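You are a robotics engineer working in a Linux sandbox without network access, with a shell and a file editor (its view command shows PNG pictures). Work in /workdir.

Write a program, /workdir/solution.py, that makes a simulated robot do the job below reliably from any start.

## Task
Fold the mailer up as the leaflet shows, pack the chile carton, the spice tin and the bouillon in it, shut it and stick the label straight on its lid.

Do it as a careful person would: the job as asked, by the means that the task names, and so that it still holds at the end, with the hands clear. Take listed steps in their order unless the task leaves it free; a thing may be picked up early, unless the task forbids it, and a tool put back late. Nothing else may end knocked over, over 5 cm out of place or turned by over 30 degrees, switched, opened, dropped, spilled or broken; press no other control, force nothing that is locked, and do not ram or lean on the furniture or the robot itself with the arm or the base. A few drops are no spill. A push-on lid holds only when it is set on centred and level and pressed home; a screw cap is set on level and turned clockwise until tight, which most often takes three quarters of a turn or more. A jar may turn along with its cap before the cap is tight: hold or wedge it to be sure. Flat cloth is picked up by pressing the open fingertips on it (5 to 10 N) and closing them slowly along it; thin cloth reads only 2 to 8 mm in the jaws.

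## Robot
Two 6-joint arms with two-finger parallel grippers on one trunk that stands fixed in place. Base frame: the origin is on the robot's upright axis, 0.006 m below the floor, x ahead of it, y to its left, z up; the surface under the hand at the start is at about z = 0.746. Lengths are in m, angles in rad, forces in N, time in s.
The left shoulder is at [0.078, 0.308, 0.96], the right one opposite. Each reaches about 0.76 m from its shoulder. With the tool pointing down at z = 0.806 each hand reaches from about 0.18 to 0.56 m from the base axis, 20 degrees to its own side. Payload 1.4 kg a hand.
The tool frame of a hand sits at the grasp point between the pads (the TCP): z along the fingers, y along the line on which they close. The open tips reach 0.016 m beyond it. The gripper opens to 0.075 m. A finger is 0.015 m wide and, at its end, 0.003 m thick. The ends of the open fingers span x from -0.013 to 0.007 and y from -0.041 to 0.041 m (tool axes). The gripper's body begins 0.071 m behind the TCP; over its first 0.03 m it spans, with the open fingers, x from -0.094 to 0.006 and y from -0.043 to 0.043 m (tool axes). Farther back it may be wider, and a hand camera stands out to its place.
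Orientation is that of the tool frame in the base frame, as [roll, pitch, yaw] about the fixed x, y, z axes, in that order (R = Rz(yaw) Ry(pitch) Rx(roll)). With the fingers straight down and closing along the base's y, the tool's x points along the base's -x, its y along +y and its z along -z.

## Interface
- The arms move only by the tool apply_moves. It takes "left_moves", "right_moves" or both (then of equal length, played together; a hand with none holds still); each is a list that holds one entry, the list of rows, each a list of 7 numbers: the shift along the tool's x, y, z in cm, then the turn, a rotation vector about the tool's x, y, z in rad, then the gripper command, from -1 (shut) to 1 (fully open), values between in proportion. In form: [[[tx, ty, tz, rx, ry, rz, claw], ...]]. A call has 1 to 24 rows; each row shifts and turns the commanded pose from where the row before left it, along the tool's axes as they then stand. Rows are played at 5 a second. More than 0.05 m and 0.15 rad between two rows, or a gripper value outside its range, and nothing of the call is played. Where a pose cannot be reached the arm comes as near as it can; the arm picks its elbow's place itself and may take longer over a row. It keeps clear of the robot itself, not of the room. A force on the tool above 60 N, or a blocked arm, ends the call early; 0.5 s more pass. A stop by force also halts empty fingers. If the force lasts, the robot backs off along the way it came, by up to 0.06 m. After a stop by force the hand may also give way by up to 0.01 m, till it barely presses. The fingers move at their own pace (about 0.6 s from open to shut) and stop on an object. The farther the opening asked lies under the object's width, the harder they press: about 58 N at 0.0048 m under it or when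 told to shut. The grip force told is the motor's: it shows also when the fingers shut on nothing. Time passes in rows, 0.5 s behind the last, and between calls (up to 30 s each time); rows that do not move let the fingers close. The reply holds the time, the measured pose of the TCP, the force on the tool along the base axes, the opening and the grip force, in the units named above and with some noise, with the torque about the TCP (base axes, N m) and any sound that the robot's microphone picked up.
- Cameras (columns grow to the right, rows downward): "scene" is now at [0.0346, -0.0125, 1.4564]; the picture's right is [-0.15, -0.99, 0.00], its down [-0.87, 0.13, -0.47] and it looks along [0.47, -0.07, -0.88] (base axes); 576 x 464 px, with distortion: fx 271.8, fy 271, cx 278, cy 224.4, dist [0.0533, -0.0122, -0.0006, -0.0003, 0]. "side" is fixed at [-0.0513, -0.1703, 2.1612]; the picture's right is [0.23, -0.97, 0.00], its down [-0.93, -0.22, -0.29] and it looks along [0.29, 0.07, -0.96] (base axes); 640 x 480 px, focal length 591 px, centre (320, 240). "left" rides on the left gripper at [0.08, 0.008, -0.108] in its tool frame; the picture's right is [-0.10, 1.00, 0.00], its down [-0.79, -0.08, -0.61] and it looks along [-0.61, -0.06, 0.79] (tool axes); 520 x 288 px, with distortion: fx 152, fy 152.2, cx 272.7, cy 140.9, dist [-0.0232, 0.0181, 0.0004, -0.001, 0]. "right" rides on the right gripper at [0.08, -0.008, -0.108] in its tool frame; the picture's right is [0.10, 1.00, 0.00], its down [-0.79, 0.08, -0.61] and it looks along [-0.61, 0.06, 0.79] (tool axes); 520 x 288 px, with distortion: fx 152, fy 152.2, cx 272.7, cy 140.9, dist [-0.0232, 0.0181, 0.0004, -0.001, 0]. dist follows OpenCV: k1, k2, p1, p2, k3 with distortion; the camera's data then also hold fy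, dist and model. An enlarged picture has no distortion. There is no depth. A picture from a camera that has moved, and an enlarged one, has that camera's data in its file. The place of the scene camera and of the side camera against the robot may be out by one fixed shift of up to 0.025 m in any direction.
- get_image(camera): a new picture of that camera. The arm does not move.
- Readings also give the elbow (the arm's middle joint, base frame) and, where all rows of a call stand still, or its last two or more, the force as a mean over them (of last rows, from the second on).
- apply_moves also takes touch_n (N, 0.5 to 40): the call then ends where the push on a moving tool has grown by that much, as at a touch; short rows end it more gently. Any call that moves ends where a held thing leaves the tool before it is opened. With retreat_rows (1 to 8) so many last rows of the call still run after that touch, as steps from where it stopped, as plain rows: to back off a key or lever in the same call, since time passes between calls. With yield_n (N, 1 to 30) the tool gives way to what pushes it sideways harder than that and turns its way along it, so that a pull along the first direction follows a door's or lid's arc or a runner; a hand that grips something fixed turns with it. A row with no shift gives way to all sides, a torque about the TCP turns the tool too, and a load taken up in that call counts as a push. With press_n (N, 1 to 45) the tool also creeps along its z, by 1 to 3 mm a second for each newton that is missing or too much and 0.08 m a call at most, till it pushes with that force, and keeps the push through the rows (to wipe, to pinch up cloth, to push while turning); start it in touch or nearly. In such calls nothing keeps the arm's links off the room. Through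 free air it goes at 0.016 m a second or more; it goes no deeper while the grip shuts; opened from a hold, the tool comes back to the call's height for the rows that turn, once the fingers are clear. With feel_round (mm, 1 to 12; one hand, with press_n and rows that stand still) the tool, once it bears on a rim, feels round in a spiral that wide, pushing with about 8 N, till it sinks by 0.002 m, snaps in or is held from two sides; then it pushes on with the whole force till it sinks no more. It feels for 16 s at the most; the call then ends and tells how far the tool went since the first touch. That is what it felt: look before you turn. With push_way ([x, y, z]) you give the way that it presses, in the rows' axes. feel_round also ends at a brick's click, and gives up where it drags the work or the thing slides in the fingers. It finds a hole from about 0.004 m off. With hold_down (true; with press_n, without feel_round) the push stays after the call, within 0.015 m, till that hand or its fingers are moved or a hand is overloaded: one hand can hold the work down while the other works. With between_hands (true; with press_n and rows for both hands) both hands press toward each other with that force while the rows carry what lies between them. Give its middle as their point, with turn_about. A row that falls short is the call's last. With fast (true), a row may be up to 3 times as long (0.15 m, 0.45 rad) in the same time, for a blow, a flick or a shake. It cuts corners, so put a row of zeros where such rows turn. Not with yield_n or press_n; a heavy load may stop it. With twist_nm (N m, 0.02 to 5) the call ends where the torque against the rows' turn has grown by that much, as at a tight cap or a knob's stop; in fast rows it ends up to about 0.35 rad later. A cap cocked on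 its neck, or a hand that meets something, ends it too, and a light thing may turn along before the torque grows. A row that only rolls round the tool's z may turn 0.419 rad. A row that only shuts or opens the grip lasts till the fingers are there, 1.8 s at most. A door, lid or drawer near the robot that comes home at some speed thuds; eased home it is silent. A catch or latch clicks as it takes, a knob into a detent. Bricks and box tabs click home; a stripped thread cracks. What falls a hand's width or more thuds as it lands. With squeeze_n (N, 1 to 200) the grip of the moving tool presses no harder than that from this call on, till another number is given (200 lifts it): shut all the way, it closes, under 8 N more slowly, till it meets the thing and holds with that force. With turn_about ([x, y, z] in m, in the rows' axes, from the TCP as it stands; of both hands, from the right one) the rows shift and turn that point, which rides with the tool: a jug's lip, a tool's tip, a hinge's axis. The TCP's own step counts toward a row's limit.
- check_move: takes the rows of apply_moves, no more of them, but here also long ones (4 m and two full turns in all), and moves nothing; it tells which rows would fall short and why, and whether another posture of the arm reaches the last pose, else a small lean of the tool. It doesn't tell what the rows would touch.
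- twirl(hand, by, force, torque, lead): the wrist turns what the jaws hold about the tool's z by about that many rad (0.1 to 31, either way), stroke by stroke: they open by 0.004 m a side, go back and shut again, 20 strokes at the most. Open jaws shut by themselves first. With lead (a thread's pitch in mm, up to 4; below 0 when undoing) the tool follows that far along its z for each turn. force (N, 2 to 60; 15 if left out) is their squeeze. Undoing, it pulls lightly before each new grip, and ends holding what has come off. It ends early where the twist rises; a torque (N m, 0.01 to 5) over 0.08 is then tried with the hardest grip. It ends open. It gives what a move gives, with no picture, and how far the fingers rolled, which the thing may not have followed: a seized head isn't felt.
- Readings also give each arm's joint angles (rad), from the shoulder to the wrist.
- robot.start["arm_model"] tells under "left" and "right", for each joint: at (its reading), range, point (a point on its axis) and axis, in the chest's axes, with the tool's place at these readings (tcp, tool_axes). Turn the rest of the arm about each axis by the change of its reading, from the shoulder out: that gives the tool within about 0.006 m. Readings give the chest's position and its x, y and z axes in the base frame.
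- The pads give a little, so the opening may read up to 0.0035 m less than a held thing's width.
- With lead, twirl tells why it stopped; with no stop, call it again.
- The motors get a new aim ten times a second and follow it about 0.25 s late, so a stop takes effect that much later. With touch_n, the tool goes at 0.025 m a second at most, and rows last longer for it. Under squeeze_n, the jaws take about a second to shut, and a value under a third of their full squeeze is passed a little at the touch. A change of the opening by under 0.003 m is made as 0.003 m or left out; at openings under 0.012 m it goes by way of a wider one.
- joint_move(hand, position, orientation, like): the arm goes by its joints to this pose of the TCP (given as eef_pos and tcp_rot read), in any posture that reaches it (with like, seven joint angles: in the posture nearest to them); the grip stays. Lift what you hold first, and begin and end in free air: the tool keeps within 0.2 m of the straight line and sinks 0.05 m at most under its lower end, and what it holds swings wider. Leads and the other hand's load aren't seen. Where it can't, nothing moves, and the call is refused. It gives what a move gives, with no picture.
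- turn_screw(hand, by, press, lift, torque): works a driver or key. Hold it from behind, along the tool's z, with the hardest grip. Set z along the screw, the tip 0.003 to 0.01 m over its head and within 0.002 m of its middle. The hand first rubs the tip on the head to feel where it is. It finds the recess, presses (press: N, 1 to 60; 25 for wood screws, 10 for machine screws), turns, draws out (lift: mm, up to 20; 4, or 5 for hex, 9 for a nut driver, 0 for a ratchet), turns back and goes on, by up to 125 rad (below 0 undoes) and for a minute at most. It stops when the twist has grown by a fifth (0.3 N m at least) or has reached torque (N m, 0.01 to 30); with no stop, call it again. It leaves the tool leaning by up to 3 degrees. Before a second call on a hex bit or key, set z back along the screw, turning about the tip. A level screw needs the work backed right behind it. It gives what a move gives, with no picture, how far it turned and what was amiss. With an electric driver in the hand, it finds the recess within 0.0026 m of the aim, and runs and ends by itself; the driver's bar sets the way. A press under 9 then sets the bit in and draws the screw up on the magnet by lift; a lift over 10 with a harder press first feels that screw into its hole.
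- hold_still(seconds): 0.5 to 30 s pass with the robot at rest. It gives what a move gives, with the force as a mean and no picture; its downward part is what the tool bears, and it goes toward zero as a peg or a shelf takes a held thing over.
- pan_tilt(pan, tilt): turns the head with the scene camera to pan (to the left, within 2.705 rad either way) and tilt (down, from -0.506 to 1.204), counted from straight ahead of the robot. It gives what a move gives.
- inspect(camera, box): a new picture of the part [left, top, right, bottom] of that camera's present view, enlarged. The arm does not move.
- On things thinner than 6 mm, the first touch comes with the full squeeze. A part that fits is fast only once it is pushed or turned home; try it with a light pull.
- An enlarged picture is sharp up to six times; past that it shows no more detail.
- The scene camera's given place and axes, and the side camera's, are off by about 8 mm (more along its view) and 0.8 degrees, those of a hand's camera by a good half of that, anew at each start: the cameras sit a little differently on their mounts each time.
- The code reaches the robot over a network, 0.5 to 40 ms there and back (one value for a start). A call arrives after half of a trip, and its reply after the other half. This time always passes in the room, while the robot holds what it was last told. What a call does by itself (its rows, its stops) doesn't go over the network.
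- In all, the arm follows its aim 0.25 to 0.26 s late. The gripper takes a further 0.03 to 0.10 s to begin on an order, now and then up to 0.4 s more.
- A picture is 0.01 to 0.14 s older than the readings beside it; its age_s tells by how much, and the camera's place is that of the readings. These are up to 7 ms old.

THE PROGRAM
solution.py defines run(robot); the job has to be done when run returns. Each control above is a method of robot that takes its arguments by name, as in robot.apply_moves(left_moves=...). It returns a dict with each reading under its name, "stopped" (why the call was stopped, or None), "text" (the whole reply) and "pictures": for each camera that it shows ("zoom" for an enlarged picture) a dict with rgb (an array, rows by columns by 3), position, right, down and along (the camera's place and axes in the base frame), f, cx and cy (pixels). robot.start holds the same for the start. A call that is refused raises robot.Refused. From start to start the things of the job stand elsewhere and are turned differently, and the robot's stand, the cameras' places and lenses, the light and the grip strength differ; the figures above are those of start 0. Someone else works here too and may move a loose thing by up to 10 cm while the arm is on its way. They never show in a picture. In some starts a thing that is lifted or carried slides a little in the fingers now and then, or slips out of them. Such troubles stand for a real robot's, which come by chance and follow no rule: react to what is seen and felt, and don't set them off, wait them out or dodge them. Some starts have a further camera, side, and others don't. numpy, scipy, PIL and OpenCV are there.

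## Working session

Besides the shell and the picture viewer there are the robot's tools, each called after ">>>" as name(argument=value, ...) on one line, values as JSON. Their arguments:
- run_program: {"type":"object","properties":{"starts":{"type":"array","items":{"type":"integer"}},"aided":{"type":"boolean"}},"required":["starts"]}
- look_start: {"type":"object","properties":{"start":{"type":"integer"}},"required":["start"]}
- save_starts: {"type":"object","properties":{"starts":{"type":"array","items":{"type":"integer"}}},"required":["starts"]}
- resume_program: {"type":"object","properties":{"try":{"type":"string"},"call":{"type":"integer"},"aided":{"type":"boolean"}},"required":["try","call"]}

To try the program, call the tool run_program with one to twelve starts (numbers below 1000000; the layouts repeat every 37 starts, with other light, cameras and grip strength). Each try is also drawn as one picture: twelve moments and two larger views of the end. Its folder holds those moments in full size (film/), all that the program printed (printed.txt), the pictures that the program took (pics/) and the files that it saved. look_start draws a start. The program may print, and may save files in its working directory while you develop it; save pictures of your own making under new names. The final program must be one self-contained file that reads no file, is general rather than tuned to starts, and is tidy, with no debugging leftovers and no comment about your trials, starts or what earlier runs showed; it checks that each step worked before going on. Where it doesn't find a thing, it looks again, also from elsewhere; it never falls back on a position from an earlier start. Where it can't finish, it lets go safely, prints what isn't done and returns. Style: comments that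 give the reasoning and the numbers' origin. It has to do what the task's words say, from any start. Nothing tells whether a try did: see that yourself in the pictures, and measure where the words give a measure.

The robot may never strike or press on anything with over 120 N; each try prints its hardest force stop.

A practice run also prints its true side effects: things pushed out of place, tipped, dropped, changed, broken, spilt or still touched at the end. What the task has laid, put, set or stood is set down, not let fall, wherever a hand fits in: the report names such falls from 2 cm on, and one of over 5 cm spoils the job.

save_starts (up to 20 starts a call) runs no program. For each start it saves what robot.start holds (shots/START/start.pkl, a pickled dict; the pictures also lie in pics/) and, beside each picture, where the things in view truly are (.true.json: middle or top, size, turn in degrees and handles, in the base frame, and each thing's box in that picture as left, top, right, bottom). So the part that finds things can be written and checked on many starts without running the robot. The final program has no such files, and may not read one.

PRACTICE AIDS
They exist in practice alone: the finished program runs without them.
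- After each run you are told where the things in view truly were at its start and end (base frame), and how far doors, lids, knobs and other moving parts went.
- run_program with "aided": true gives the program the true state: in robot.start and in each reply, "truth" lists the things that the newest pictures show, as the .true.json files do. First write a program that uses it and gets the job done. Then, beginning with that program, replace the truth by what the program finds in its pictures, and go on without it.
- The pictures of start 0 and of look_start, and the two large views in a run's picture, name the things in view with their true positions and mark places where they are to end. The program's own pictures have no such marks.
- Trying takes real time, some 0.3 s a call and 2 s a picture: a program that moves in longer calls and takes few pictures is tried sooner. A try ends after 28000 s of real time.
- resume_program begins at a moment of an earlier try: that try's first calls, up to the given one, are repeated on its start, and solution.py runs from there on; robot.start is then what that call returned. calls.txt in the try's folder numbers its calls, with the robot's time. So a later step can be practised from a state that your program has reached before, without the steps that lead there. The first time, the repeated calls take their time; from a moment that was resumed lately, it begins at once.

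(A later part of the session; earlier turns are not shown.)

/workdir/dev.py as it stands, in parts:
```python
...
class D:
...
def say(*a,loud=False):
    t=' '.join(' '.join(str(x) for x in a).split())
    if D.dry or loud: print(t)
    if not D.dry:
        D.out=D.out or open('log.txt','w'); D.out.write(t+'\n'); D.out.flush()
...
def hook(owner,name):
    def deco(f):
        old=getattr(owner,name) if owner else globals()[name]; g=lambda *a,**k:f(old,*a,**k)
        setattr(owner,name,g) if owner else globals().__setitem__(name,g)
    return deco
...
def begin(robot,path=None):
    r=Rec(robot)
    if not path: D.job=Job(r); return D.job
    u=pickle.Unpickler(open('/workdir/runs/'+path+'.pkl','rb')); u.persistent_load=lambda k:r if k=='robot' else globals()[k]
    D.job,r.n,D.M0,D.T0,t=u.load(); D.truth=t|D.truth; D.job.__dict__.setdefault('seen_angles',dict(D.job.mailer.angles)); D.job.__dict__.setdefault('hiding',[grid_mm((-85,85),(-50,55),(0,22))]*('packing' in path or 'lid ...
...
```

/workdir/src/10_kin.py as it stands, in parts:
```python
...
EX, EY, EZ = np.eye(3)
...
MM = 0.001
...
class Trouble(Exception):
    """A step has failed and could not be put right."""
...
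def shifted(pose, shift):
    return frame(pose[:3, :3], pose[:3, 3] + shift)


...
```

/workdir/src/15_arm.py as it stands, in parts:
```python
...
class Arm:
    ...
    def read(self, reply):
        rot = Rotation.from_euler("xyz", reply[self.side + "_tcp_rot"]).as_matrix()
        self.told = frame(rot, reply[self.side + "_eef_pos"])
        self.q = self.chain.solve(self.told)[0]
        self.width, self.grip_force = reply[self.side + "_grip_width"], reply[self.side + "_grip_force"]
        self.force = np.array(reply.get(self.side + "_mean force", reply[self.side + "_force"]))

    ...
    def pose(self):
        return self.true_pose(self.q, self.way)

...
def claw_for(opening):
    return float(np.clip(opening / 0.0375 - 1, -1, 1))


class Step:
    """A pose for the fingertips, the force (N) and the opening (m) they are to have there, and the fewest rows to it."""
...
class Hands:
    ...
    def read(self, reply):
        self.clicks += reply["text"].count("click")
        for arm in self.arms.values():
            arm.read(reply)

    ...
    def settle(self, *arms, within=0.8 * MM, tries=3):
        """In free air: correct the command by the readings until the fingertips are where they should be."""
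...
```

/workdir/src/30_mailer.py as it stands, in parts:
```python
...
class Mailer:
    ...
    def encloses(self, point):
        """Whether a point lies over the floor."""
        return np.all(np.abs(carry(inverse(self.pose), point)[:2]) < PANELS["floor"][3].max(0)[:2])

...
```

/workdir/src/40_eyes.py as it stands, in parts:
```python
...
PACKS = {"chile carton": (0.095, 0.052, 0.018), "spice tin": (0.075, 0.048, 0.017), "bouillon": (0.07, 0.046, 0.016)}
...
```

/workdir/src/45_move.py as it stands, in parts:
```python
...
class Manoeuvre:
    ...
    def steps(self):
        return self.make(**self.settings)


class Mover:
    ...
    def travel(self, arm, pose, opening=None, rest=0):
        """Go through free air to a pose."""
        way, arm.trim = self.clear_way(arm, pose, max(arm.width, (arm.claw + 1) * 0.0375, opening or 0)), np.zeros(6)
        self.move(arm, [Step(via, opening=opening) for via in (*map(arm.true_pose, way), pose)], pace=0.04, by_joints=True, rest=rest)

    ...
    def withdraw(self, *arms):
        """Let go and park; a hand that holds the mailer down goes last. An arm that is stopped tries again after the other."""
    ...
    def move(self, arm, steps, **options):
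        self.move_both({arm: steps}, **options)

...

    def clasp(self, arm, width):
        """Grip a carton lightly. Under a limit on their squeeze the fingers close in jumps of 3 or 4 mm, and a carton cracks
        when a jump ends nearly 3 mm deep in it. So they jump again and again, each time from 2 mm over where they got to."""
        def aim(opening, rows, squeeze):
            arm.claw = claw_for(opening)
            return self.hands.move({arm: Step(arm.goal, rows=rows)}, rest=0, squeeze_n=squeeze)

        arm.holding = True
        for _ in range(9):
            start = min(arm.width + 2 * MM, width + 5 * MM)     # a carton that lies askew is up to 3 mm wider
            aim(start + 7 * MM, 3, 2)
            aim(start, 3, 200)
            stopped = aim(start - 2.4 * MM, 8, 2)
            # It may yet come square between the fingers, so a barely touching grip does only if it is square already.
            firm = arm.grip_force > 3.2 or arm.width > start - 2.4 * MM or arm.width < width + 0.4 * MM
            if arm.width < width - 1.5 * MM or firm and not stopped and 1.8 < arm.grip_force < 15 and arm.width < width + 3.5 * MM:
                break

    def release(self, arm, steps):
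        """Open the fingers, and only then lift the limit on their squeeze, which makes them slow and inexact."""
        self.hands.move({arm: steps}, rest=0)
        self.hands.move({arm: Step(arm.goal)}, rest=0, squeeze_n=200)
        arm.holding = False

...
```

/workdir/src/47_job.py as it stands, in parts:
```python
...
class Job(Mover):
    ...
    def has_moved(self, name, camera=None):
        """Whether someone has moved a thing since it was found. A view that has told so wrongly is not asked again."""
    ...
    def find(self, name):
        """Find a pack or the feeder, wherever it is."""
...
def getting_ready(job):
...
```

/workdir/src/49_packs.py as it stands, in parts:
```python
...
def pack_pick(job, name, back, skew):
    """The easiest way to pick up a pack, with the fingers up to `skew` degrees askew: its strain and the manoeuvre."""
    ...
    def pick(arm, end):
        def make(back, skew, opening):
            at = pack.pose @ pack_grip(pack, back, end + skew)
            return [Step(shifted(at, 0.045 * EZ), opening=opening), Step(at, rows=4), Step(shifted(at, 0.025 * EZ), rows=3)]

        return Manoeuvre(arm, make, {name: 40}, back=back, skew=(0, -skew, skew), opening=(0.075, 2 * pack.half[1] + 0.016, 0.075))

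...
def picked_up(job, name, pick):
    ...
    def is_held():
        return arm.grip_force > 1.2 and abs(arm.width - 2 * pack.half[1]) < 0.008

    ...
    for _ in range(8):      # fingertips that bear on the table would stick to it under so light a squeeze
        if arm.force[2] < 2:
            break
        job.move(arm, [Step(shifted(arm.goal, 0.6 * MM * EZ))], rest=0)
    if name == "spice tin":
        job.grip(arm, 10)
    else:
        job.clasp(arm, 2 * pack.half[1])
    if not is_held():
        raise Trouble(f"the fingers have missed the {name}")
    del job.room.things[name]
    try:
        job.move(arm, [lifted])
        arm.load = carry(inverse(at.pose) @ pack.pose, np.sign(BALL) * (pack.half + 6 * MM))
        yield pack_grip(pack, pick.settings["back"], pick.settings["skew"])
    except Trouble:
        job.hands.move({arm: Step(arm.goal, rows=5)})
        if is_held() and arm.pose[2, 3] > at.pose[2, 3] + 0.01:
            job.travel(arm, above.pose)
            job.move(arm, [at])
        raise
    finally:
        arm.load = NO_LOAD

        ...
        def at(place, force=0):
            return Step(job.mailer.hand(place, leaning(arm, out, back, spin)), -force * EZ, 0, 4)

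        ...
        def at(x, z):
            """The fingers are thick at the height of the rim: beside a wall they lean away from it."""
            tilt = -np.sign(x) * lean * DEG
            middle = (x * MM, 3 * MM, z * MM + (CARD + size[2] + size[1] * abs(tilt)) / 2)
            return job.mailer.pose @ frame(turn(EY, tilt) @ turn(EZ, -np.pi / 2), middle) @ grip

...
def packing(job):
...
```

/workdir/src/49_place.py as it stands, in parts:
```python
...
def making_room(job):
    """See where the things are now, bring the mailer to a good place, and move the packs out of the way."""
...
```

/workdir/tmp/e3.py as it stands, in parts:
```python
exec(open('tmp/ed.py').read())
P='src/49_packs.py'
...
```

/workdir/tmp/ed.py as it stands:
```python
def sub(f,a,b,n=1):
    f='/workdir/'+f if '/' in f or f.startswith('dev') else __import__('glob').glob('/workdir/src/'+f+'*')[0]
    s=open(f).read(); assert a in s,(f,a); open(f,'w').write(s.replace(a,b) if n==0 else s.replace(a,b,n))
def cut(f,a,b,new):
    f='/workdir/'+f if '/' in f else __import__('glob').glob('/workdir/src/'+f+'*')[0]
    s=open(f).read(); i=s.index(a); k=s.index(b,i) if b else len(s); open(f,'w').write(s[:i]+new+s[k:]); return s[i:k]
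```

```bash
cd /workdir && n=$(grep -n "^495 picked_up" runs/105_start91/log.txt | cut -d: -f1); sed -n "$n,\$p" runs/105_start91/log.txt | grep -v "picked_up.* |$\|insist.* |$\|put_in.* |$" | cut -c1-135 | head -120 | awk 'NR<=95'
```

```text
495 picked_up r505,75,5 e-1,4,1 f0,0,1 | BOU487,-428,744/-78/0
496 picked_up r505,75,5 e-1,4,2 f0,0,1 | BOU488,-428,744/-77/0
499 picked_up r505,75,5 e-1,4,2 f0,0,1 w46.1/2 | BOU488,-428,744/-75/0
500 picked_up r505,75,30 e-1,3,0 f0,0,-2 | BOU488,-425,744/-73/0
502 set_aside r383,154,4 e-1,0,0 f0,0,1 |
503 set_aside r383,154,4 e-1,0,-3 f0,0,1 |
504 set_aside r383,154,4 e-1,0,-3 f0,0,1 |
505 set_aside r383,154,89 e-1,0,-5 f1,1,-2 |
510 recheck bouillon None False 0.00
511 recheck bouillon right False 0.00
512 recheck bouillon left False 0.00
514 recheck bouillon None True 0.99 err -9,-1,1/0
easiest r pack_pick 28,-6,0 label feeder:19
518 recheck bouillon right True 0.98 err 3,-2,1/-0
>> While trying to pack the bouillon: the bouillon has moved.
524 recheck bouillon None True 1.00 err 1,-1,1/-0
easiest r pack_pick 26,-2,0 label feeder:20
528 recheck bouillon right True 0.98 err 3,-2,1/-0
538 picked_up r514,82,5 e0,1,0 f0,0,1 | BOU489,-424,744/-73/0
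542 picked_up r514,82,30 e-1,0,-1 f0,0,-2 w45.5/3 | BOU488,-424,768/-73/0
543 set_aside travel | BOU557,-288,768/-72/0
544 set_aside r383,154,4 e-2,-1,0 f0,0,2 w45.5/2 | BOU555,-289,744/-72/0
545 set_aside r383,154,4 e-2,0,-3 f0,-1,1 |
546 set_aside r383,154,4 e-2,0,-3 f0,-2,2 |
547 set_aside r383,154,89 e-2,-3,-5 f-1,1,-1 |
552 recheck bouillon None True 0.98 err 1,0,1/-1
554 recheck bouillon right None 0.00
565 picked_up r379,153,5 e-1,-1,-3 f0,-1,1 | BOU554,-289,744/-72/0
!! 571 picked_up heard: crack
>> While trying to pack the bouillon: the fingers have missed the bouillon.
582 recheck bouillon None True 0.88 err 1,0,1/2
584 recheck bouillon right None 0.00
>> While trying to pack the bouillon: the fingers have missed the bouillon.
603 recheck bouillon None True 0.88 err 1,0,1/2
>> Trying once more: could not pack the bouillon.
604 recheck bouillon None True 0.88 err 1,0,1/2
605 recheck chile carton None True 0.95 err 4,1,0/1
606 recheck label feeder None True 0.98 err 1,0,0/-0
607 recheck spice tin None True 0.91 err 1,-1,0/-1
608 recheck chile carton None True 0.95 err 5,1,0/1
easiest l pack_pick 45,8,0 lid:7 Lbe:10 Lo:15 Lt:13 Li:26 spice tin:14 F:1 Lfe:15
plan l shove.<locals>.moving gap=0.02 out=24 back=39 spin=24 | Lfe:13 Lo:16 Lt:16 Li:18 F:4 (2s)
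plan r shove.<locals>.moving gap=0.015 out=-5 back=53 spin=21 | plate:1 table:3 F:11 Lfe:12 Lo:15 Lt:17 Li:15 (2s)
plan l shove.<locals>.moving gap=0.012 out=-31 back=41 spin=-16 | table:2 lid:7 spice tin:20 F:1 Lbe:3 Lt:1 Li:9 (2s)
plan r shove.<locals>.moving gap=0.023 out=33 back=39 spin=18 | table:2 lid:12 spice tin:22 Lbe:3 Li:8 (2s)
plan l shove.<locals>.moving gap=0.025 out=0 back=39 spin=0 | spice tin:1 F:16 (2s)
plan r shove.<locals>.moving gap=0.024 out=16 back=7 spin=98 | tuck:2 spice tin:8 (2s)
plan l shove.<locals>.moving gap=0.025 out=28 back=24 spin=80 | Lo:9 Lt:10 Li:8 (2s)
plan r shove.<locals>.moving gap=0.015 out=24 back=22 spin=90 | Lo:6 Lt:12 Li:12 (2s)
plan l shove.<locals>.moving gap=0.03 out=-24 back=47 spin=70 | F:12 spice tin:3 B:3 lid:7 Lbe:21 Lo:15 Lt:9 Li:27 Lw:4 (2s)
plan r shove.<locals>.moving gap=0.03 out=39 back=57 spin=-31 | F:12 B:4 lid:11 Lbe:21 Lo:15 Lt:7 Li:27 Lw:5 (1s)
plan l shove.<locals>.moving gap=0.03 out=0.34 back=35 spin=99 | F:26 (2s)
plan r shove.<locals>.moving gap=0.03 out=27 back=23 spin=111 | F:30 (2s)
plan r shove.<locals>.moving gap=0.024 out=16 back=7 spin=98 | tuck:2 spice tin:8 (2s)
travel strain shove r 0,50,50 lid:33 Lw:17
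611 shove r-22,-21,60 e6,-1,-11 f3,-2,-1 | CAR399,140,748/7/0 TIN401,62,748/-162/0
617 recheck chile carton None True 0.96 err 4,1,0/1
easiest l pack_pick 45,6,0 lid:2 Lt:12 Li:24 spice tin:15 F:4 Lfe:15 Lbe:8 Lo:13
plan l shove.<locals>.moving gap=0.013 out=37 back=22 spin=72 | Lfe:12 Lbe:2 Lo:18 Lt:15 Li:24 (2s)
plan r shove.<locals>.moving gap=0.012 out=12 back=20 spin=96 | Lfe:16 Lo:23 Lt:16 Li:17 F:13 (1s)
plan l shove.<locals>.moving gap=0.025 out=-28 back=41 spin=-16 | lid:5 spice tin:22 Lt:2 Li:6 (2s)
plan r shove.<locals>.moving gap=0.026 out=30 back=39 spin=18 | lid:9 spice tin:22 Li:5 (2s)
plan l shove.<locals>.moving gap=0.023 out=28 back=21 spin=80 | Lo:9 Lt:10 Li:8 (2s)
plan r shove.<locals>.moving gap=0.013 out=24 back=22 spin=78 | F:3 Lo:9 Lt:7 Li:7 (2s)
plan l shove.<locals>.moving gap=0.026 out=6 back=21 spin=75 | spice tin:4 F:12 (2s)
plan r shove.<locals>.moving gap=0.03 out=15 back=8 spin=96 | spice tin:8 (2s)
plan l shove.<locals>.moving gap=0.03 out=-2 back=35 spin=92 | F:18 (2s)
plan r shove.<locals>.moving gap=0.03 out=27 back=26 spin=108 | F:21 (1s)
plan l shove.<locals>.moving gap=0.03 out=24 back=41 spin=18 | Lo:7 Lt:5 spice tin:10 lid:3 Li:5 (2s)
plan r shove.<locals>.moving gap=0.012 out=34 back=38 spin=18 | Lfe:3 Lbe:4 Lo:1 Lt:6 Li:11 lid:9 spice tin:18 (1s)
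plan r shove.<locals>.moving gap=0.03 out=15 back=8 spin=96 | spice tin:8 (2s)
620 shove r-24,-20,60 e5,3,-9 f3,-2,0 | CAR393,134,748/7/0
626 recheck chile carton None True 0.99 err 1,0,0/0
easiest l pack_pick 41,8,0 spice tin:20 F:8 Lfe:6 Lo:2 Lt:9 Li:12
plan l shove.<locals>.moving gap=0.027 out=-22 back=38 spin=-16 | lid:1 spice tin:21 (2s)
plan r shove.<locals>.moving gap=0.027 out=27 back=36 spin=24 | lid:3 spice tin:21 (2s)
plan l shove.<locals>.moving gap=0.03 out=-25 back=35 spin=-10 | F:24 Lfe:3 Lt:5 Li:9 (1s)
plan r shove.<locals>.moving gap=0.03 out=36 back=36 spin=21 | F:28 Lfe:2 Li:7 (1s)
plan l shove.<locals>.moving gap=0.021 out=28 back=30 spin=56 | Lo:11 Lt:11 Li:11 Lbe:2 (2s)
plan r shove.<locals>.moving gap=0.012 out=21 back=22 spin=84 | Lo:13 Lt:12 Li:8 Lfe:2 (2s)
plan l shove.<locals>.moving gap=0.012 out=-25 back=38 spin=-16 | Li:2 spice tin:20 (2s)
plan r shove.<locals>.moving gap=0.012 out=27 back=36 spin=18 | spice tin:20 lid:2 (2s)
plan l shove.<locals>.moving gap=0.029 out=6 back=12 spin=99 | tuck:2 F:14 (2s)
plan r shove.<locals>.moving gap=0.029 out=12 back=7 spin=99 | F:9 (2s)
plan l shove.<locals>.moving gap=0.025 out=-22 back=38 spin=-16 | spice tin:21 (2s)
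628 shove l-67,0,51 e-1,3,0 f-1,1,-2 | MAI387,122,738/-88/0 CAR381,191,748/2/0 TIN398,126,748/-163/0
632 look 0.88 2.9,1.8/0.5
633 recheck chile carton None True 0.99 err 0,4,0/-1
637 recheck chile carton left False 0.33
>> While trying to move the chile carton out of the way: the chile carton has moved.
643 recheck chile carton None True 0.99 err 0,4,0/-1
easiest l pack_pick 36,-1,0 Lo:6 Lt:3
649 picked_up l-72,-5,7 e0,-2,-2 f-1,-1,4 | MAI388,122,738/-88/0 CAR381,190,748/2/0
651 picked_up l-72,-5,8 e0,-1,-2 f0,1,-1 | MAI388,121,738/-88/0 CAR381,189,748/2/0 TIN398,124,748/-163/0
652 picked_up l-72,-5,8 e0,-1,-2 f0,1,-1 w59.1/10 | MAI387,120,738/-89/0 CAR381,190,748/1/0 TIN398,123,748/-163/0 Lt81
```

```bash
cd /workdir && sed -n '/    def recheck/,/^def insist/p' src/47_job.py
```

```text
    def recheck(self, name, camera=None, thing=None):
        """Look closely where a thing is thought to be, and tell whether it is there; None if that place is hidden."""
        new, thing = thing is not None, thing or self.room.things[name]
        view = self.eyes.view(camera, thing.corners(0.03), [name, "leaflet"])       # the leaflet stands behind everything
        if name in PACKS:
            shown, (match, pose) = share_shown(view, thing), fit_pack(view, name, thing)
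            if match < 0.62 and shown > 0.6:
                match, pose = fit_turned(view, name, thing)
                shown = share_shown(view, Block(pose, 2 * thing.half)) if match > 0.62 else shown
            least = 0.75 if new or not np.allclose(Block(pose, 2 * thing.half).corners(), thing.corners(), atol=0.015) else 0.62
        else:
            shown, (match, pose) = share_shown(view, thing.label()), fit_feeder(view, thing, new)
            least = 0.87 if new or not camera else 0.62      # a near hand shades the thing
        found = bool(match > least) if shown > 0.6 or shown > 0.3 and match > 0.93 else None
        if found:
            self.room.things[name] = type(thing)(pose, 2 * thing.half)
        return found

    def has_moved(self, name, camera=None):
        """Whether someone has moved a thing since it was found. A view that has told so wrongly is not asked again."""
        before = self.room.things[name].corners()
        if np.allclose(before, self.missed_at.pop(name, np.inf), atol=5 * MM):
            return False
        if self.recheck(name, camera) is False or not np.allclose(self.room.things[name].corners(), before, atol=0.01):
            self.missed_at[name] = before
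        return name in self.missed_at

    def update(self, name):
        """Find a thing anew unless the first camera that shows its place shows it there."""
        sightings = (self.recheck(name, camera) for camera in (None, self.right, self.left))
        if name not in self.room.things or not next((found for found in sightings if found is not None), True):
            self.find(name)
            self.park(self.left, self.right)

    def find(self, name):
        """Find a pack or the feeder, wherever it is."""
        if name in self.room.things and any(self.recheck(name, camera) for camera in (None, self.right, self.left)):
            return
        for standing in (False, True):      # a pack that has slipped from the fingers may not lie flat
            for camera in self.lookouts():
                view, table = self.eyes.view(camera, wanted=[name]), self.room.table
                score, thing = seek_pack(view, table, name, standing) if name in PACKS else seek_feeder(view, table)
                if score > (0.1 if standing or name not in PACKS else 0.25) and self.recheck(name, camera, thing) and (camera is None or self.recheck(name) is not False):
                    return
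        raise Trouble(f"the {name} is not to be seen")

    def find_leaflet(self):
        """It only has to be kept clear of: if it does not show, it is not where the hands work."""
        sightings = []
        for camera in (None, self.right):
            view = self.eyes.view(camera, wanted=["leaflet"])
            view.open *= 1 - cv2.dilate(view.paint(self.mailer.looks(view.pose[:3, 3])), np.ones((9, 9)))
            sightings.append(seek_leaflet(view, self.room.table))
        score, leaflet = max(sightings, key=lambda sighting: sighting[0])
        if score > 0.33:
            self.room.things["leaflet"] = leaflet

    def look(self, expected={}):
        """Measure the mailer's place and creases. `expected` are the angles of those that were just worked.
        From above alone, heights are uncertain: so parked hands also look, from the sides."""
        mailer = self.mailer
        mailer.angles |= expected
        standing = {flap.name for flap in raised_flaps(mailer)} | set(expected)
        creases = [name for name in PANELS if name in standing - self.covered and "wall top" not in name]
        unsure = [name for name in creases if name in expected or expected and "wing" in name]      # a touch will turn a wing
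        cameras = [None] + [arm for arm in (self.left, self.right) if creases and self.parked(arm)]
        before, fits = {name: self.seen_angles[name] for name in creases}, []
        for count, guess in enumerate(Mailer(mailer.pose, mailer.angles | angles) for angles in ({}, {}, before)):
            if count:
                guess.pose = seek_mailer(self.eyes.view(), guess, (place_of(guess.pose), (0.15, 0.15, 60 * DEG)))[1]
            space = around(np.vstack([guess.corners(), Mailer(guess.pose, guess.angles | before).corners()]), 0.03)
            views = [self.eyes.view(camera, space) for camera in cameras]
            for view in views:
                view.open *= 1 if view is views[0] else 0.6     # the hands' places are known less well
                for corners in self.hiding:
                    view.open *= 1 - view.paint([(carry(guess.pose, corners), 1)])
            fits.append(fit_mailer(views, guess, creases, unsure))
            if fits[-1][0] > 0.85:
                break
        match, seen = max(fits, key=lambda fit: fit[0])
        if match < 0.72:
            raise Trouble("the mailer does not look as it should")
        for thing in self.room.things.values():
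            if mailer.encloses(thing.pose[:3, 3]):
                thing.pose = seen.pose @ inverse(mailer.pose) @ thing.pose
        mailer.pose, mailer.angles, self.seen_angles = seen.pose, seen.angles, dict(seen.angles)

    def look_if_still(self):
        """Look again once a hand has arrived: someone may have moved the mailer meanwhile."""
        before = self.mailer.pose
        self.look()
        if np.linalg.norm(place_of(inverse(before) @ self.mailer.pose) * (1, 1, 0.1)) > 0.012:
            raise Trouble("the mailer has moved")


def insist(job, what, done, act, creases=(), tries=3):
```

```bash
cd /workdir && python3 - <<'E'
exec(open('tmp/ed.py').read())
s=open('src/45_move.py').read()
a=s.index('    def clasp(self'); b=s.index('    def release(self')
s=s[:a]+'''    def clasp(self, arm, width):
        """Grip a carton lightly. Under a limit on their squeeze the fingers close in jumps of 3 or 4 mm, and a carton may crack
        when a jump ends over 2 mm deep in it. So they jump again and again, each time from 2 mm over where they got to,
        and from 3 mm once they are about to touch."""
        def aim(opening, rows, squeeze):
            arm.claw = claw_for(opening)
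            return self.hands.move({arm: Step(arm.goal, rows=rows)}, rest=0, squeeze_n=squeeze)

        arm.holding = True
        for count in range(22):
            near = count < 18 and (arm.width < width + 0.9 * MM or arm.grip_force > 0.8)
            start = min(arm.width + (3 if near else 2) * MM, width + 5 * MM)        # a carton that lies askew is up to 3 mm wider
            aim(start + 7 * MM, 3, 2)
            aim(start, 3, 200)
            stopped = aim(start - 2.4 * MM, 8, 2)
            # It may yet come square between the fingers, so a barely touching grip does only if it is square already.
            firm = arm.grip_force > 3.2 or arm.width > start - 2.4 * MM or arm.width < width + 0.4 * MM
            gripped = (1.8 if count < 10 else 1.3) < arm.grip_force < 15 and arm.width < width + 3.5 * MM
            if firm and gripped and not stopped or not width - 1.5 * MM < arm.width < width + 6 * MM:
                break

'''+s[b:]
open('src/45_move.py','w').write(s)
E
sed -n '/^def bare_table/,$p' src/49_packs.py
```

```text
def bare_table(job, arm):
    """A test for points: do all lie on bare table? That is as pale as it is round the mailer; the floor is darker."""
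    def test(points):
        return np.any([view.sample(view.project(points)[None], light) > 0.8 for view, light in seen], axis=0).all()

    seen = []
    for view in (job.eyes.view(), job.eyes.view(arm)):
        light = soft(view.rgb.min(-1)) * view.open
        around = view.sample(view.project(carry(job.mailer.pose, EDGE_POINTS + 0.03 * EDGE_NORMALS))[None], light)
        seen.append((view, light / max(np.percentile(around, 80), 0.75)))
    return test


def grip_strain(job, arm, name, pose):
    return sum(job.strains(arm, [Step(shifted(pose, 0.045 * EZ), opening=0.075), Step(pose)], {name: 200}).values())


def is_handy(job, arm, name, pose):
    return grip_strain(job, arm, name, pose) < 4


def other_things(job, name, keep_out):
    """Points on the table that a pack has to keep off."""
    return np.vstack([keep_out, *(carry(thing.pose, np.sign(BALL) * (thing.half + 0.02))
                                  for other, thing in job.room.things.items() if other != name)]) * (1, 1, 0)


def free_spots(job, name, arm, keep_out):
    """Poses on the table for a pack, the nearest first; those from which an arm could not pack it come last."""
    pack, is_bare, others = job.room.things[name], bare_table(job, arm), other_things(job, name, keep_out)
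    places = [(*(arm.chain.points[0, :2] + polar(reach, heading)), yaw) for heading in range(-60, 61, 5) for reach in np.arange(0.26, 0.57, 0.02)
              for yaw in (*np.radians(heading + np.array([180, 150, 210])), place_of(pack.pose)[2])]
    for handy, place in product((True, False), sorted(places, key=lambda place: np.linalg.norm(place[:2] - pack.pose[:2, 3]))):
        spot = Block(on_table(*place, job.room.table + pack.half[2]), 2 * pack.half)
        if (spot.distance(others + spot.pose[2, 3] * EZ).min() > 0.022 and is_bare(carry(spot.pose, CUBE[::2] * pack.half))
                and is_handy(job, arm, name, spot.pose @ pack_grip(pack, 29)) == handy):
            yield spot.pose


def shove(job, name):
    """Move a pack that no hand can take by 60 mm, to where it is handier. The shut fingers push it square on the middle
    of a side, which topples one that stands; where there is no room for that, they bear on its top and draw it."""
    def moving(arm, way, half):
        def make(gap, out, back, spin):
            rot, top = turn(EZ, -np.pi / 2) @ leaning(arm, out, back, spin), pack.pose[:3, 3] + pack.half[2] * EZ
            start = top - (half + gap) * way - 0.008 * EZ if half else top + (0.03 - gap) * way
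            end, down = start + (0.06 + gap * bool(half)) * way, NO_PUSH if half else -3.5 * EZ
            return [Step(frame(rot, at), push, 0, rows) for at, push, rows in (
                (start + 0.04 * EZ, NO_PUSH, 1), (start, down, 5), (end, down, 12), (end + 0.04 * EZ - 0.015 * way, NO_PUSH, 4))]

        return Manoeuvre(arm, make, {name: 200}, gap=(0.03, 0.012, 0.03), out=(0, -60, 60), back=(0, -50, 62), spin=(0, -120, 120))

    def awkward(way):
        spot = Block(shifted(pack.pose, 0.06 * way), 2 * pack.half)
        strain = min(grip_strain(job, arm, name, spot.pose @ pack_grip(pack, back, end)) for arm in arms for back in (0, 29) for end in (0, 180))
        off_middle = np.hypot(spot.pose[0, 3] - 0.42, abs(spot.pose[1, 3]) - 0.32)      # of a hand's reach
        return min(strain / 4, 20) + 100 * off_middle + 10 * (spot.distance(others).min() < 5 * MM) + job.random.uniform(0, 3)

    pack, arms = job.room.things[name], (job.left, job.right)
    others = other_things(job, name, carry(job.mailer.pose, footprint(job.mailer))) + pack.pose[2, 3] * EZ
    ways = [(sign * pack.pose[:3, i], pack.half[i]) for i in range(is_on_edge(pack), 2) for sign in (1, -1)]
    ways += [(np.append(polar(1, heading), 0), 0) for heading in range(0, 360, 45) if not is_on_edge(pack)]
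    ranked = sorted(((awkward(way) + 5 * (not half), way, half) for way, half in ways), key=lambda option: option[0])
    options = {moving(arm, way, half): cost for cost, way, half in ranked[:6] for arm in arms}
    job.perform(min(options, key=lambda manoeuvre: options[manoeuvre] + job.plan(manoeuvre)))
    if is_on_edge(pack):
        del job.room.things[name]


def nudge(job, start, shift, force):
    """Move the shut fingertips along in the box from a point (mm, the mailer's axes): against a pack's side, or
    pressed on its top. The latter would take the box along, so then the other hand holds the far side wall down."""
    def make(out, back, spin):
        def at(place, force=0):
            return Step(job.mailer.hand(place, leaning(arm, out, back, spin)), -force * EZ, 0, 4)

        end, above = start + shift, start * (0.7, 1, 1) + 75 * EZ
        return [at(above), at(start + 18 * EZ), at(start, force), at(end, force), at(end + 18 * EZ), at(above)]

    arm, job.steadying = (job.left, job.right) if start[0] < 0 else (job.right, job.left)
    touch = dict.fromkeys(PACKS, 30) | dict.fromkeys(PANELS, 16)
    steps = job.steps_for(Manoeuvre(arm, make, touch, out=(0, -27, 20), back=(33, 30, 38), spin=(15, 0, 22)))
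    if force:
        wall = -100 * arm.sign
        pressing((wall, wall - 1, wall + 1), (0, -40, 20), 12, height=63)(job, job.steadying, steps)
    job.reach(arm, steps[0])
    job.move(arm, steps[1:2])
    job.hands.settle(arm, within=2 * MM, tries=2)
    job.move(arm, steps[2:3])
    leads = {}
    for _ in range(2):
        job.bear_on({arm: steps[3]}, {arm: np.eye(3)[:2]}, leads)
    job.move(arm, steps[4:], rest=0)


def set_aside(job, name, keep_out):
    """Move a pack to where it is clear of some points and handy for packing; or at least toward that."""
    pack = job.room.things[name]
    strain, pick = pack_pick(job, name, (15, -30, 45), 8)
    if strain > 12:
        return shove(job, name)
    arm, grip = pick.arm, pack_grip(pack, pick.settings["back"], pick.settings["skew"])
    blank = carry(job.mailer.pose, footprint(job.mailer))       # with an awkward grip, only a halfway place may be in reach
    ways = (spot @ frame(turn(EZ, end)) @ grip for points in (keep_out, blank) for spot in free_spots(job, name, arm, points) for end in (0, np.pi))
    down = next((pose for pose in ways if is_handy(job, arm, name, pose)), None)
    if down is None:
        return shove(job, name)
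    with picked_up(job, name, pick):
        job.travel(arm, shifted(down, 0.025 * EZ))
        job.move(arm, [Step(shifted(down, -MM * EZ), rows=5)])
    job.room.things[name] = Block(down @ inverse(grip), 2 * pack.half)
    job.withdraw(arm)


# Where each pack is set down (mm along the mailer's x): side by side, a fingertip apart, and 10 mm clear of where
# the lid's wings come down. The last one pushes the tin up to the first.
PACK_PLACES = {"chile carton": -52, "spice tin": 3, "bouillon": 52}


def in_mailer(job, name):
    """A pack's corners: their x, y and z (mm) in the mailer's frame."""
    return carry(inverse(job.mailer.pose), job.room.things[name].corners()).T / MM


def outer_side(job, name):
    """The middle (mm, the mailer's axes) of the side that a pack turns to the nearer side wall."""
    corners = in_mailer(job, name)
    return corners[:, np.argsort(corners[0] * corners[0].mean())[4:]].mean(1)


def overhang(job, name):
    """How many mm a pack reaches from its own place into that of the next."""
    return in_mailer(job, name)[0].max() - PACK_PLACES[name] - PACKS[name][1] / 2 / MM


def pack_lowering(job, arm, x, size, grip):
    def make(lean):
        def at(x, z):
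            """The fingers are thick at the height of the rim: beside a wall they lean away from it."""
            tilt = -np.sign(x) * lean * DEG
            middle = (x * MM, 3 * MM, z * MM + (CARD + size[2] + size[1] * abs(tilt)) / 2)
            return job.mailer.pose @ frame(turn(EY, tilt) @ turn(EZ, -np.pi / 2), middle) @ grip

        aside = np.interp(x, (-30, 0, 20, 50), (0, 9, 9, 6))      # it comes down clear of the one before
        return [Step(at(0.9 * x + aside / 2, 80)), Step(at(x + aside, 32)), Step(at(x + aside, 4), rows=3), Step(at(x, 3), rows=2),
                Step(at(x, -1), rows=2), Step(at(x, -1), opening=size[1] + 0.005, rows=3),
                Step(at(0.9 * x, 24), rows=3), Step(at(0.5 * x, 90))]

    return Manoeuvre(arm, make, dict.fromkeys(PACKS, 60), lean=(0, 0, 16))


def put_in(job, name, x):
    # The hand leans back, or the fingers' slanting edge would meet the open lid.
    strain, pick = pack_pick(job, name, (29, 26, 46), 6)
    if strain > 12:
        if job.mailer.encloses(job.room.things[name].pose[:3, 3]):      # but it lies too near a wall: draw it by its top
            now_x, now_y, heights = in_mailer(job, name)
            return nudge(job, np.array([now_x.mean(), now_y.mean(), heights.max()]), (x - now_x.mean(), -now_y.mean(), 0), 1.5)
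        return set_aside(job, name, around(job.mailer.corners(), 0.04))
    arm, size = pick.arm, 2 * job.room.things[name].half
    with picked_up(job, name, pick) as grip:
        job.travel(arm, job.steps_for(pack_lowering(job, arm, x, size, grip))[0].pose, rest=2)
        job.look()
        # It may have slid between the fingers on the way.
        match, held = fit_pack(job.eyes.view(arm), name, Block(arm.pose @ inverse(grip), size), free=(0, 4))
        if match > 0.7:
            grip = shifted(grip, -(grip @ inverse(arm.pose) @ held)[0, 3] * EX)
        steps = job.steps_for(pack_lowering(job, arm, x, size, grip))
        job.move(arm, steps[:2])
        job.hands.settle(arm, within=1.5 * MM)
        job.move(arm, steps[2:3], rest=0)
        if arm.pose[2, 3] > arm.goal[2, 3] + 8 * MM:
            job.room_lacking = min(job.room_lacking + 3, 8)
            raise Trouble(f"the {name} has come down on something")
        job.bear_on({arm: steps[3]}, {arm: job.mailer.pose[:3, :1].T}, leads := {})
        down, opened = moved(steps[4:6], leads[arm])
        job.move(arm, [down])
    job.release(arm, opened)
    job.room.things[name] = Block(job.mailer.pose @ on_table(1.1 * x * MM, 6 * MM, -np.pi / 2, (CARD + size[2]) / 2), size)
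    job.move(arm, steps[6:], rest=0)


def is_packed(job, name):
    """Whether a pack lies clear of the tuck flap, with room for the next pack and for fingertips at the side wall."""
    job.find(name)
    y = in_mailer(job, name)[1]
    return abs(outer_side(job, name)[0]) < 89 and overhang(job, name) < 14 and -62 < y.min() and y.max() < 68


def push_inward(job, name):
    """The lid's wings come down at 90 mm from the middle, and may slant inward by 7: push a pack in to 76.
    The fingertips slide down the wall, at 94 mm; their thick part meets the pack 8 mm ahead of them."""
    def is_clear():
        job.find(name)
        return np.abs(in_mailer(job, name)[0]).max() < 83

    def push():
        x, y, _ = outer_side(job, name)
        nudge(job, np.array([94 * np.sign(x), y, 8]), -10 * np.sign(x) * EX, 0)

    with suppress(Trouble):     # the wings may pass all the same, and shutting the lid will tell
        insist(job, f"push the {name} clear of the wall", is_clear, push, tries=2)


def packing(job):
    making_room(job)
    for name in 2 * list(PACKS):      # twice, as one may have pushed another
        insist(job, f"pack the {name}", lambda: is_packed(job, name), lambda: put_in(job, name, PACK_PLACES[name] + job.room_lacking), tries=7)
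        job.room_lacking = 0.7 * max(overhang(job, name), 0)
    for name in reversed(PACKS):
        push_inward(job, name)
    job.hiding = [carry(inverse(job.mailer.pose), job.room.things.pop(name).corners(3 * MM)) for name in PACKS]
```

```bash
cd /workdir && sed -n '/^def making_room/,/^def /p' src/49_place.py; grep -n -A4 "def encloses" src/30_mailer.py; grep -n -A8 "^def share_shown" src/*.py | cut -d- -f3-
```

```text
def making_room(job):
    """See where the things are now, bring the mailer to a good place, and move the packs out of the way."""
    def bring():
        flat, paths = job.mailer.angles["front wall"] < 60, clear_paths(job)
        path, grips = next(((path, grips) for path in paths[:15] if flat and (grips := grips_along(job, path))), (paths[0], []))
        clear(np.vstack([*(carry(pose, footprint(job.mailer)) for pose in path[1:]), carry(job.work_place, area), *finger_marks(grips[:1])]))
        if not np.allclose(job.mailer.pose[:3, 3], path[0][:3, 3], atol=0.012):
            raise Trouble("the mailer has moved")
        if flat:
            slide_blank(job, slide_grip(job, path))
        else:
            drag(job, path)

    def is_placed():
        return (np.linalg.norm(place_of(inverse(job.work_place) @ job.mailer.pose) * (1, 1, 0.2)) < 0.016     # as near as the hands can bring it
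                or awkwardness(job, job.mailer.pose, area) < awkwardness(job, job.work_place, area) + next(leeway))

    def clear(points):
        def is_clear(name):
            job.update(name)
            return gap_to(job.room.things[name], points) > 0.008

        for name in PACKS:
            if name in job.room.things and gap_to(job.room.things[name], points) < 0.008:
                insist(job, f"move the {name} out of the way", lambda: is_clear(name), lambda: set_aside(job, name, points), tries=5)

    for name in sorted(job.room.things.keys() - {"leaflet"}):
        job.update(name)
    area, leeway = work_area(job.mailer), iter((1.7, 1.7, 1.7, 1.7, 3, 5, 8, 11, 15))      # in the end a poorer place has to do
    job.work_place = choose_work_place(job, area)
    insist(job, "bring the mailer within reach", is_placed, bring, tries=8)
    clear(carry(job.mailer.pose, area))


84:    def encloses(self, point):
85-        """Whether a point lies over the floor."""
86-        return np.all(np.abs(carry(inverse(self.pose), point)[:2]) < PANELS["floor"][3].max(0)[:2])
87-
88-    def hand(self, at, rot, part=(0, 0, 0)):
src/40_eyes.py:97:def share_shown(view, thing):
    return view.sample(view.project(carry(thing.pose, np.vstack([CUBE, BALL]) * thing.half))[None], view.open).mean()


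def fit_pack(view, name, pack, free=(0, 1, 5)):
    near = view.paint([(pack.corners(0.025), 1)])
    return fit_shape(view, near * filled(view.coloured(name), int(0.012 / view.pixel_size(pack.pose)) | 1), pack.pose, CUBE * pack.half, free)
```

```bash
cd /workdir && python3 - <<'E'
exec(open('tmp/ed.py').read())
sub('src/49_packs.py','''def packing(job):
    making_room(job)
''','''def packing(job):
    if not any(job.mailer.encloses(thing.pose[:3, 3]) for thing in job.room.things.values()):
        making_room(job)
''')
sub('src/49_packs.py','''    if not is_held():
        raise Trouble(f"the fingers have missed the {name}")
    del job.room.things[name]
    try:
        job.move(arm, [lifted])
''','''    if not is_held():
        raise Trouble(f"the fingers have missed the {name}")
    del job.room.things[name]
    try:
        job.move(arm, [lifted])
        if arm.grip_force < 0.7:
            raise Trouble(f"the {name} has stayed behind")
''')
sub('47',"shown > 0.3 and match > 0.93 else None","shown > (0.3 if new else 0.15) and match > 0.93 else None")
E
ls -t exp | head -8; cat exp/$(ls -t exp | grep -v "e104\|full" | head -1) | head -40
```

```text
e104.py
full.py
grip3.py
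fw3.py
grip2.py
feed.py
grip.py
pr2.py
def run(robot):
    j=begin(robot); r=j.hands.robot
    def st(a): return f"{a.width*1000:.1f}/{r.last[a.side+'_grip_force']:.0f}"+('CRACK' if 'crack' in r.last['text'] else '')+('S' if r.last['stopped'] else '')
    def op(a,w,rows,**k):
        a.claw=claw_for(w*MM); j.hands.read(r.apply_moves(**{a.side+'_moves':[[[0.0]*6+[a.claw]]*rows]},**k)); return st(a)
    getting_ready(j)
    for name in ('chile carton','bouillon'):
        j.find(name); s,pick=pack_pick(j,name,(25,-30,45),1); W=PACKS[name][1]*1000
        if s>25: continue
        a=pick.arm; above,at,lifted=pick.steps()
        j.travel(a,above.pose,above.opening,rest=2); j.move(a,[Step(shifted(at.pose,0.02*EZ),rows=2)]); j.hands.settle(a,within=2*MM); j.move(a,[at])
        out=[]; rel=None
        for sk,sq,d in [(0,4,1.2)]*3+[(0,5,1.2)]*3+[(0,4,1.8),(0,5,1.8)]+[(s*k,q,1.2) for k in (3,6,10) for s,q in ((1,4),(-1,5))]+[(0,5,2.4),(0,5,3)]:
            op(a,W+16,3)
            if sk:
                if rel is None: rel=inverse(true_pose(name))@a.goal
                j.move(a,[Step(true_pose(name)@frame(turn(EZ,sk*DEG))@rel,rows=3)])
            y0=place_of(true_pose(name))[2]
            op(a,W-d+(6 if sq==4 else 6.8),3,squeeze_n=200); o=op(a,W-d+(0.5 if sq==4 else 0),8,squeeze_n=sq)
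            if sk: j.eyes.view(a); o+=f"({(place_of(true_pose(name))[2]-y0)/DEG:.0f})"
            out.append(f"{sk},{sq},{d}>"+o)
            if 'S' in o:
                op(a,W+16,3); j.hands.restate(j.left); j.hands.restate(j.right); j.move(a,[at])
            if 'CRACK' in o: break
        op(a,75,5); say(name,a.side,*out,loud=True); j.withdraw(a)
```

```bash
cd /workdir && grep -c "stayed behind" src/49_packs.py && cat > exp/grip4.py <<'E'
D.rounds=[]
@hook(Hands,'move')
def _(old,s,paths,**k):
    st=old(s,paths,**k)
    if k.get('squeeze_n')==2 and list(paths.values())[0].rows==8:
        a=list(paths)[0]; D.rounds.append(f"{a.width*1000-D.W:.1f}"+(f"/{a.grip_force:.1f}" if a.grip_force>.6 else '')+('CRACK' if 'crack' in s.robot.last['text'] else '')+('S' if st else ''))
    return st
def run(robot):
    j=begin(robot); getting_ready(j); rng=np.random.default_rng(1)
    for name in ('bouillon','chile carton'):
        j.find(name); s,pick=pack_pick(j,name,(25,-30,45),1); D.W=PACKS[name][1]*1000
        if s>25: continue
        a=pick.arm; above,at,lifted=pick.steps()
        j.travel(a,above.pose,above.opening,rest=2)
        if j.has_moved(name,a):
            j.withdraw(a); j.find(name); s,pick=pack_pick(j,name,(25,-30,45),1); a=pick.arm; above,at,lifted=pick.steps(); j.travel(a,above.pose,above.opening,rest=2)
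        j.move(a,[Step(shifted(at.pose,0.02*EZ),rows=2)]); j.hands.settle(a,within=2*MM); j.move(a,[at]); f0=a.force[2]
        for n in range(8):
            if a.force[2]<2: break
            j.move(a,[Step(shifted(a.goal,0.6*MM*EZ))],rest=0)
        out=[f"ease f{f0:.0f} n{n} z{(a.pose-at.pose)[2,3]*1000:.0f} |"]
        for k in range(12):
            D.rounds=[]; j.clasp(a,D.W*MM); say('rounds',name,*D.rounds); out.append(f"{len(D.rounds)}:{D.rounds[-1]}")
            j.release(a,Step(a.goal,opening=(D.W+rng.uniform(14,20))*MM,rows=4))
            if any('CRACK' in r for r in D.rounds): out.append('CRACKED'); break
        say(name,*out,loud=True); j.withdraw(a)
E
./mk exp/grip4.py
```

```text
1
```

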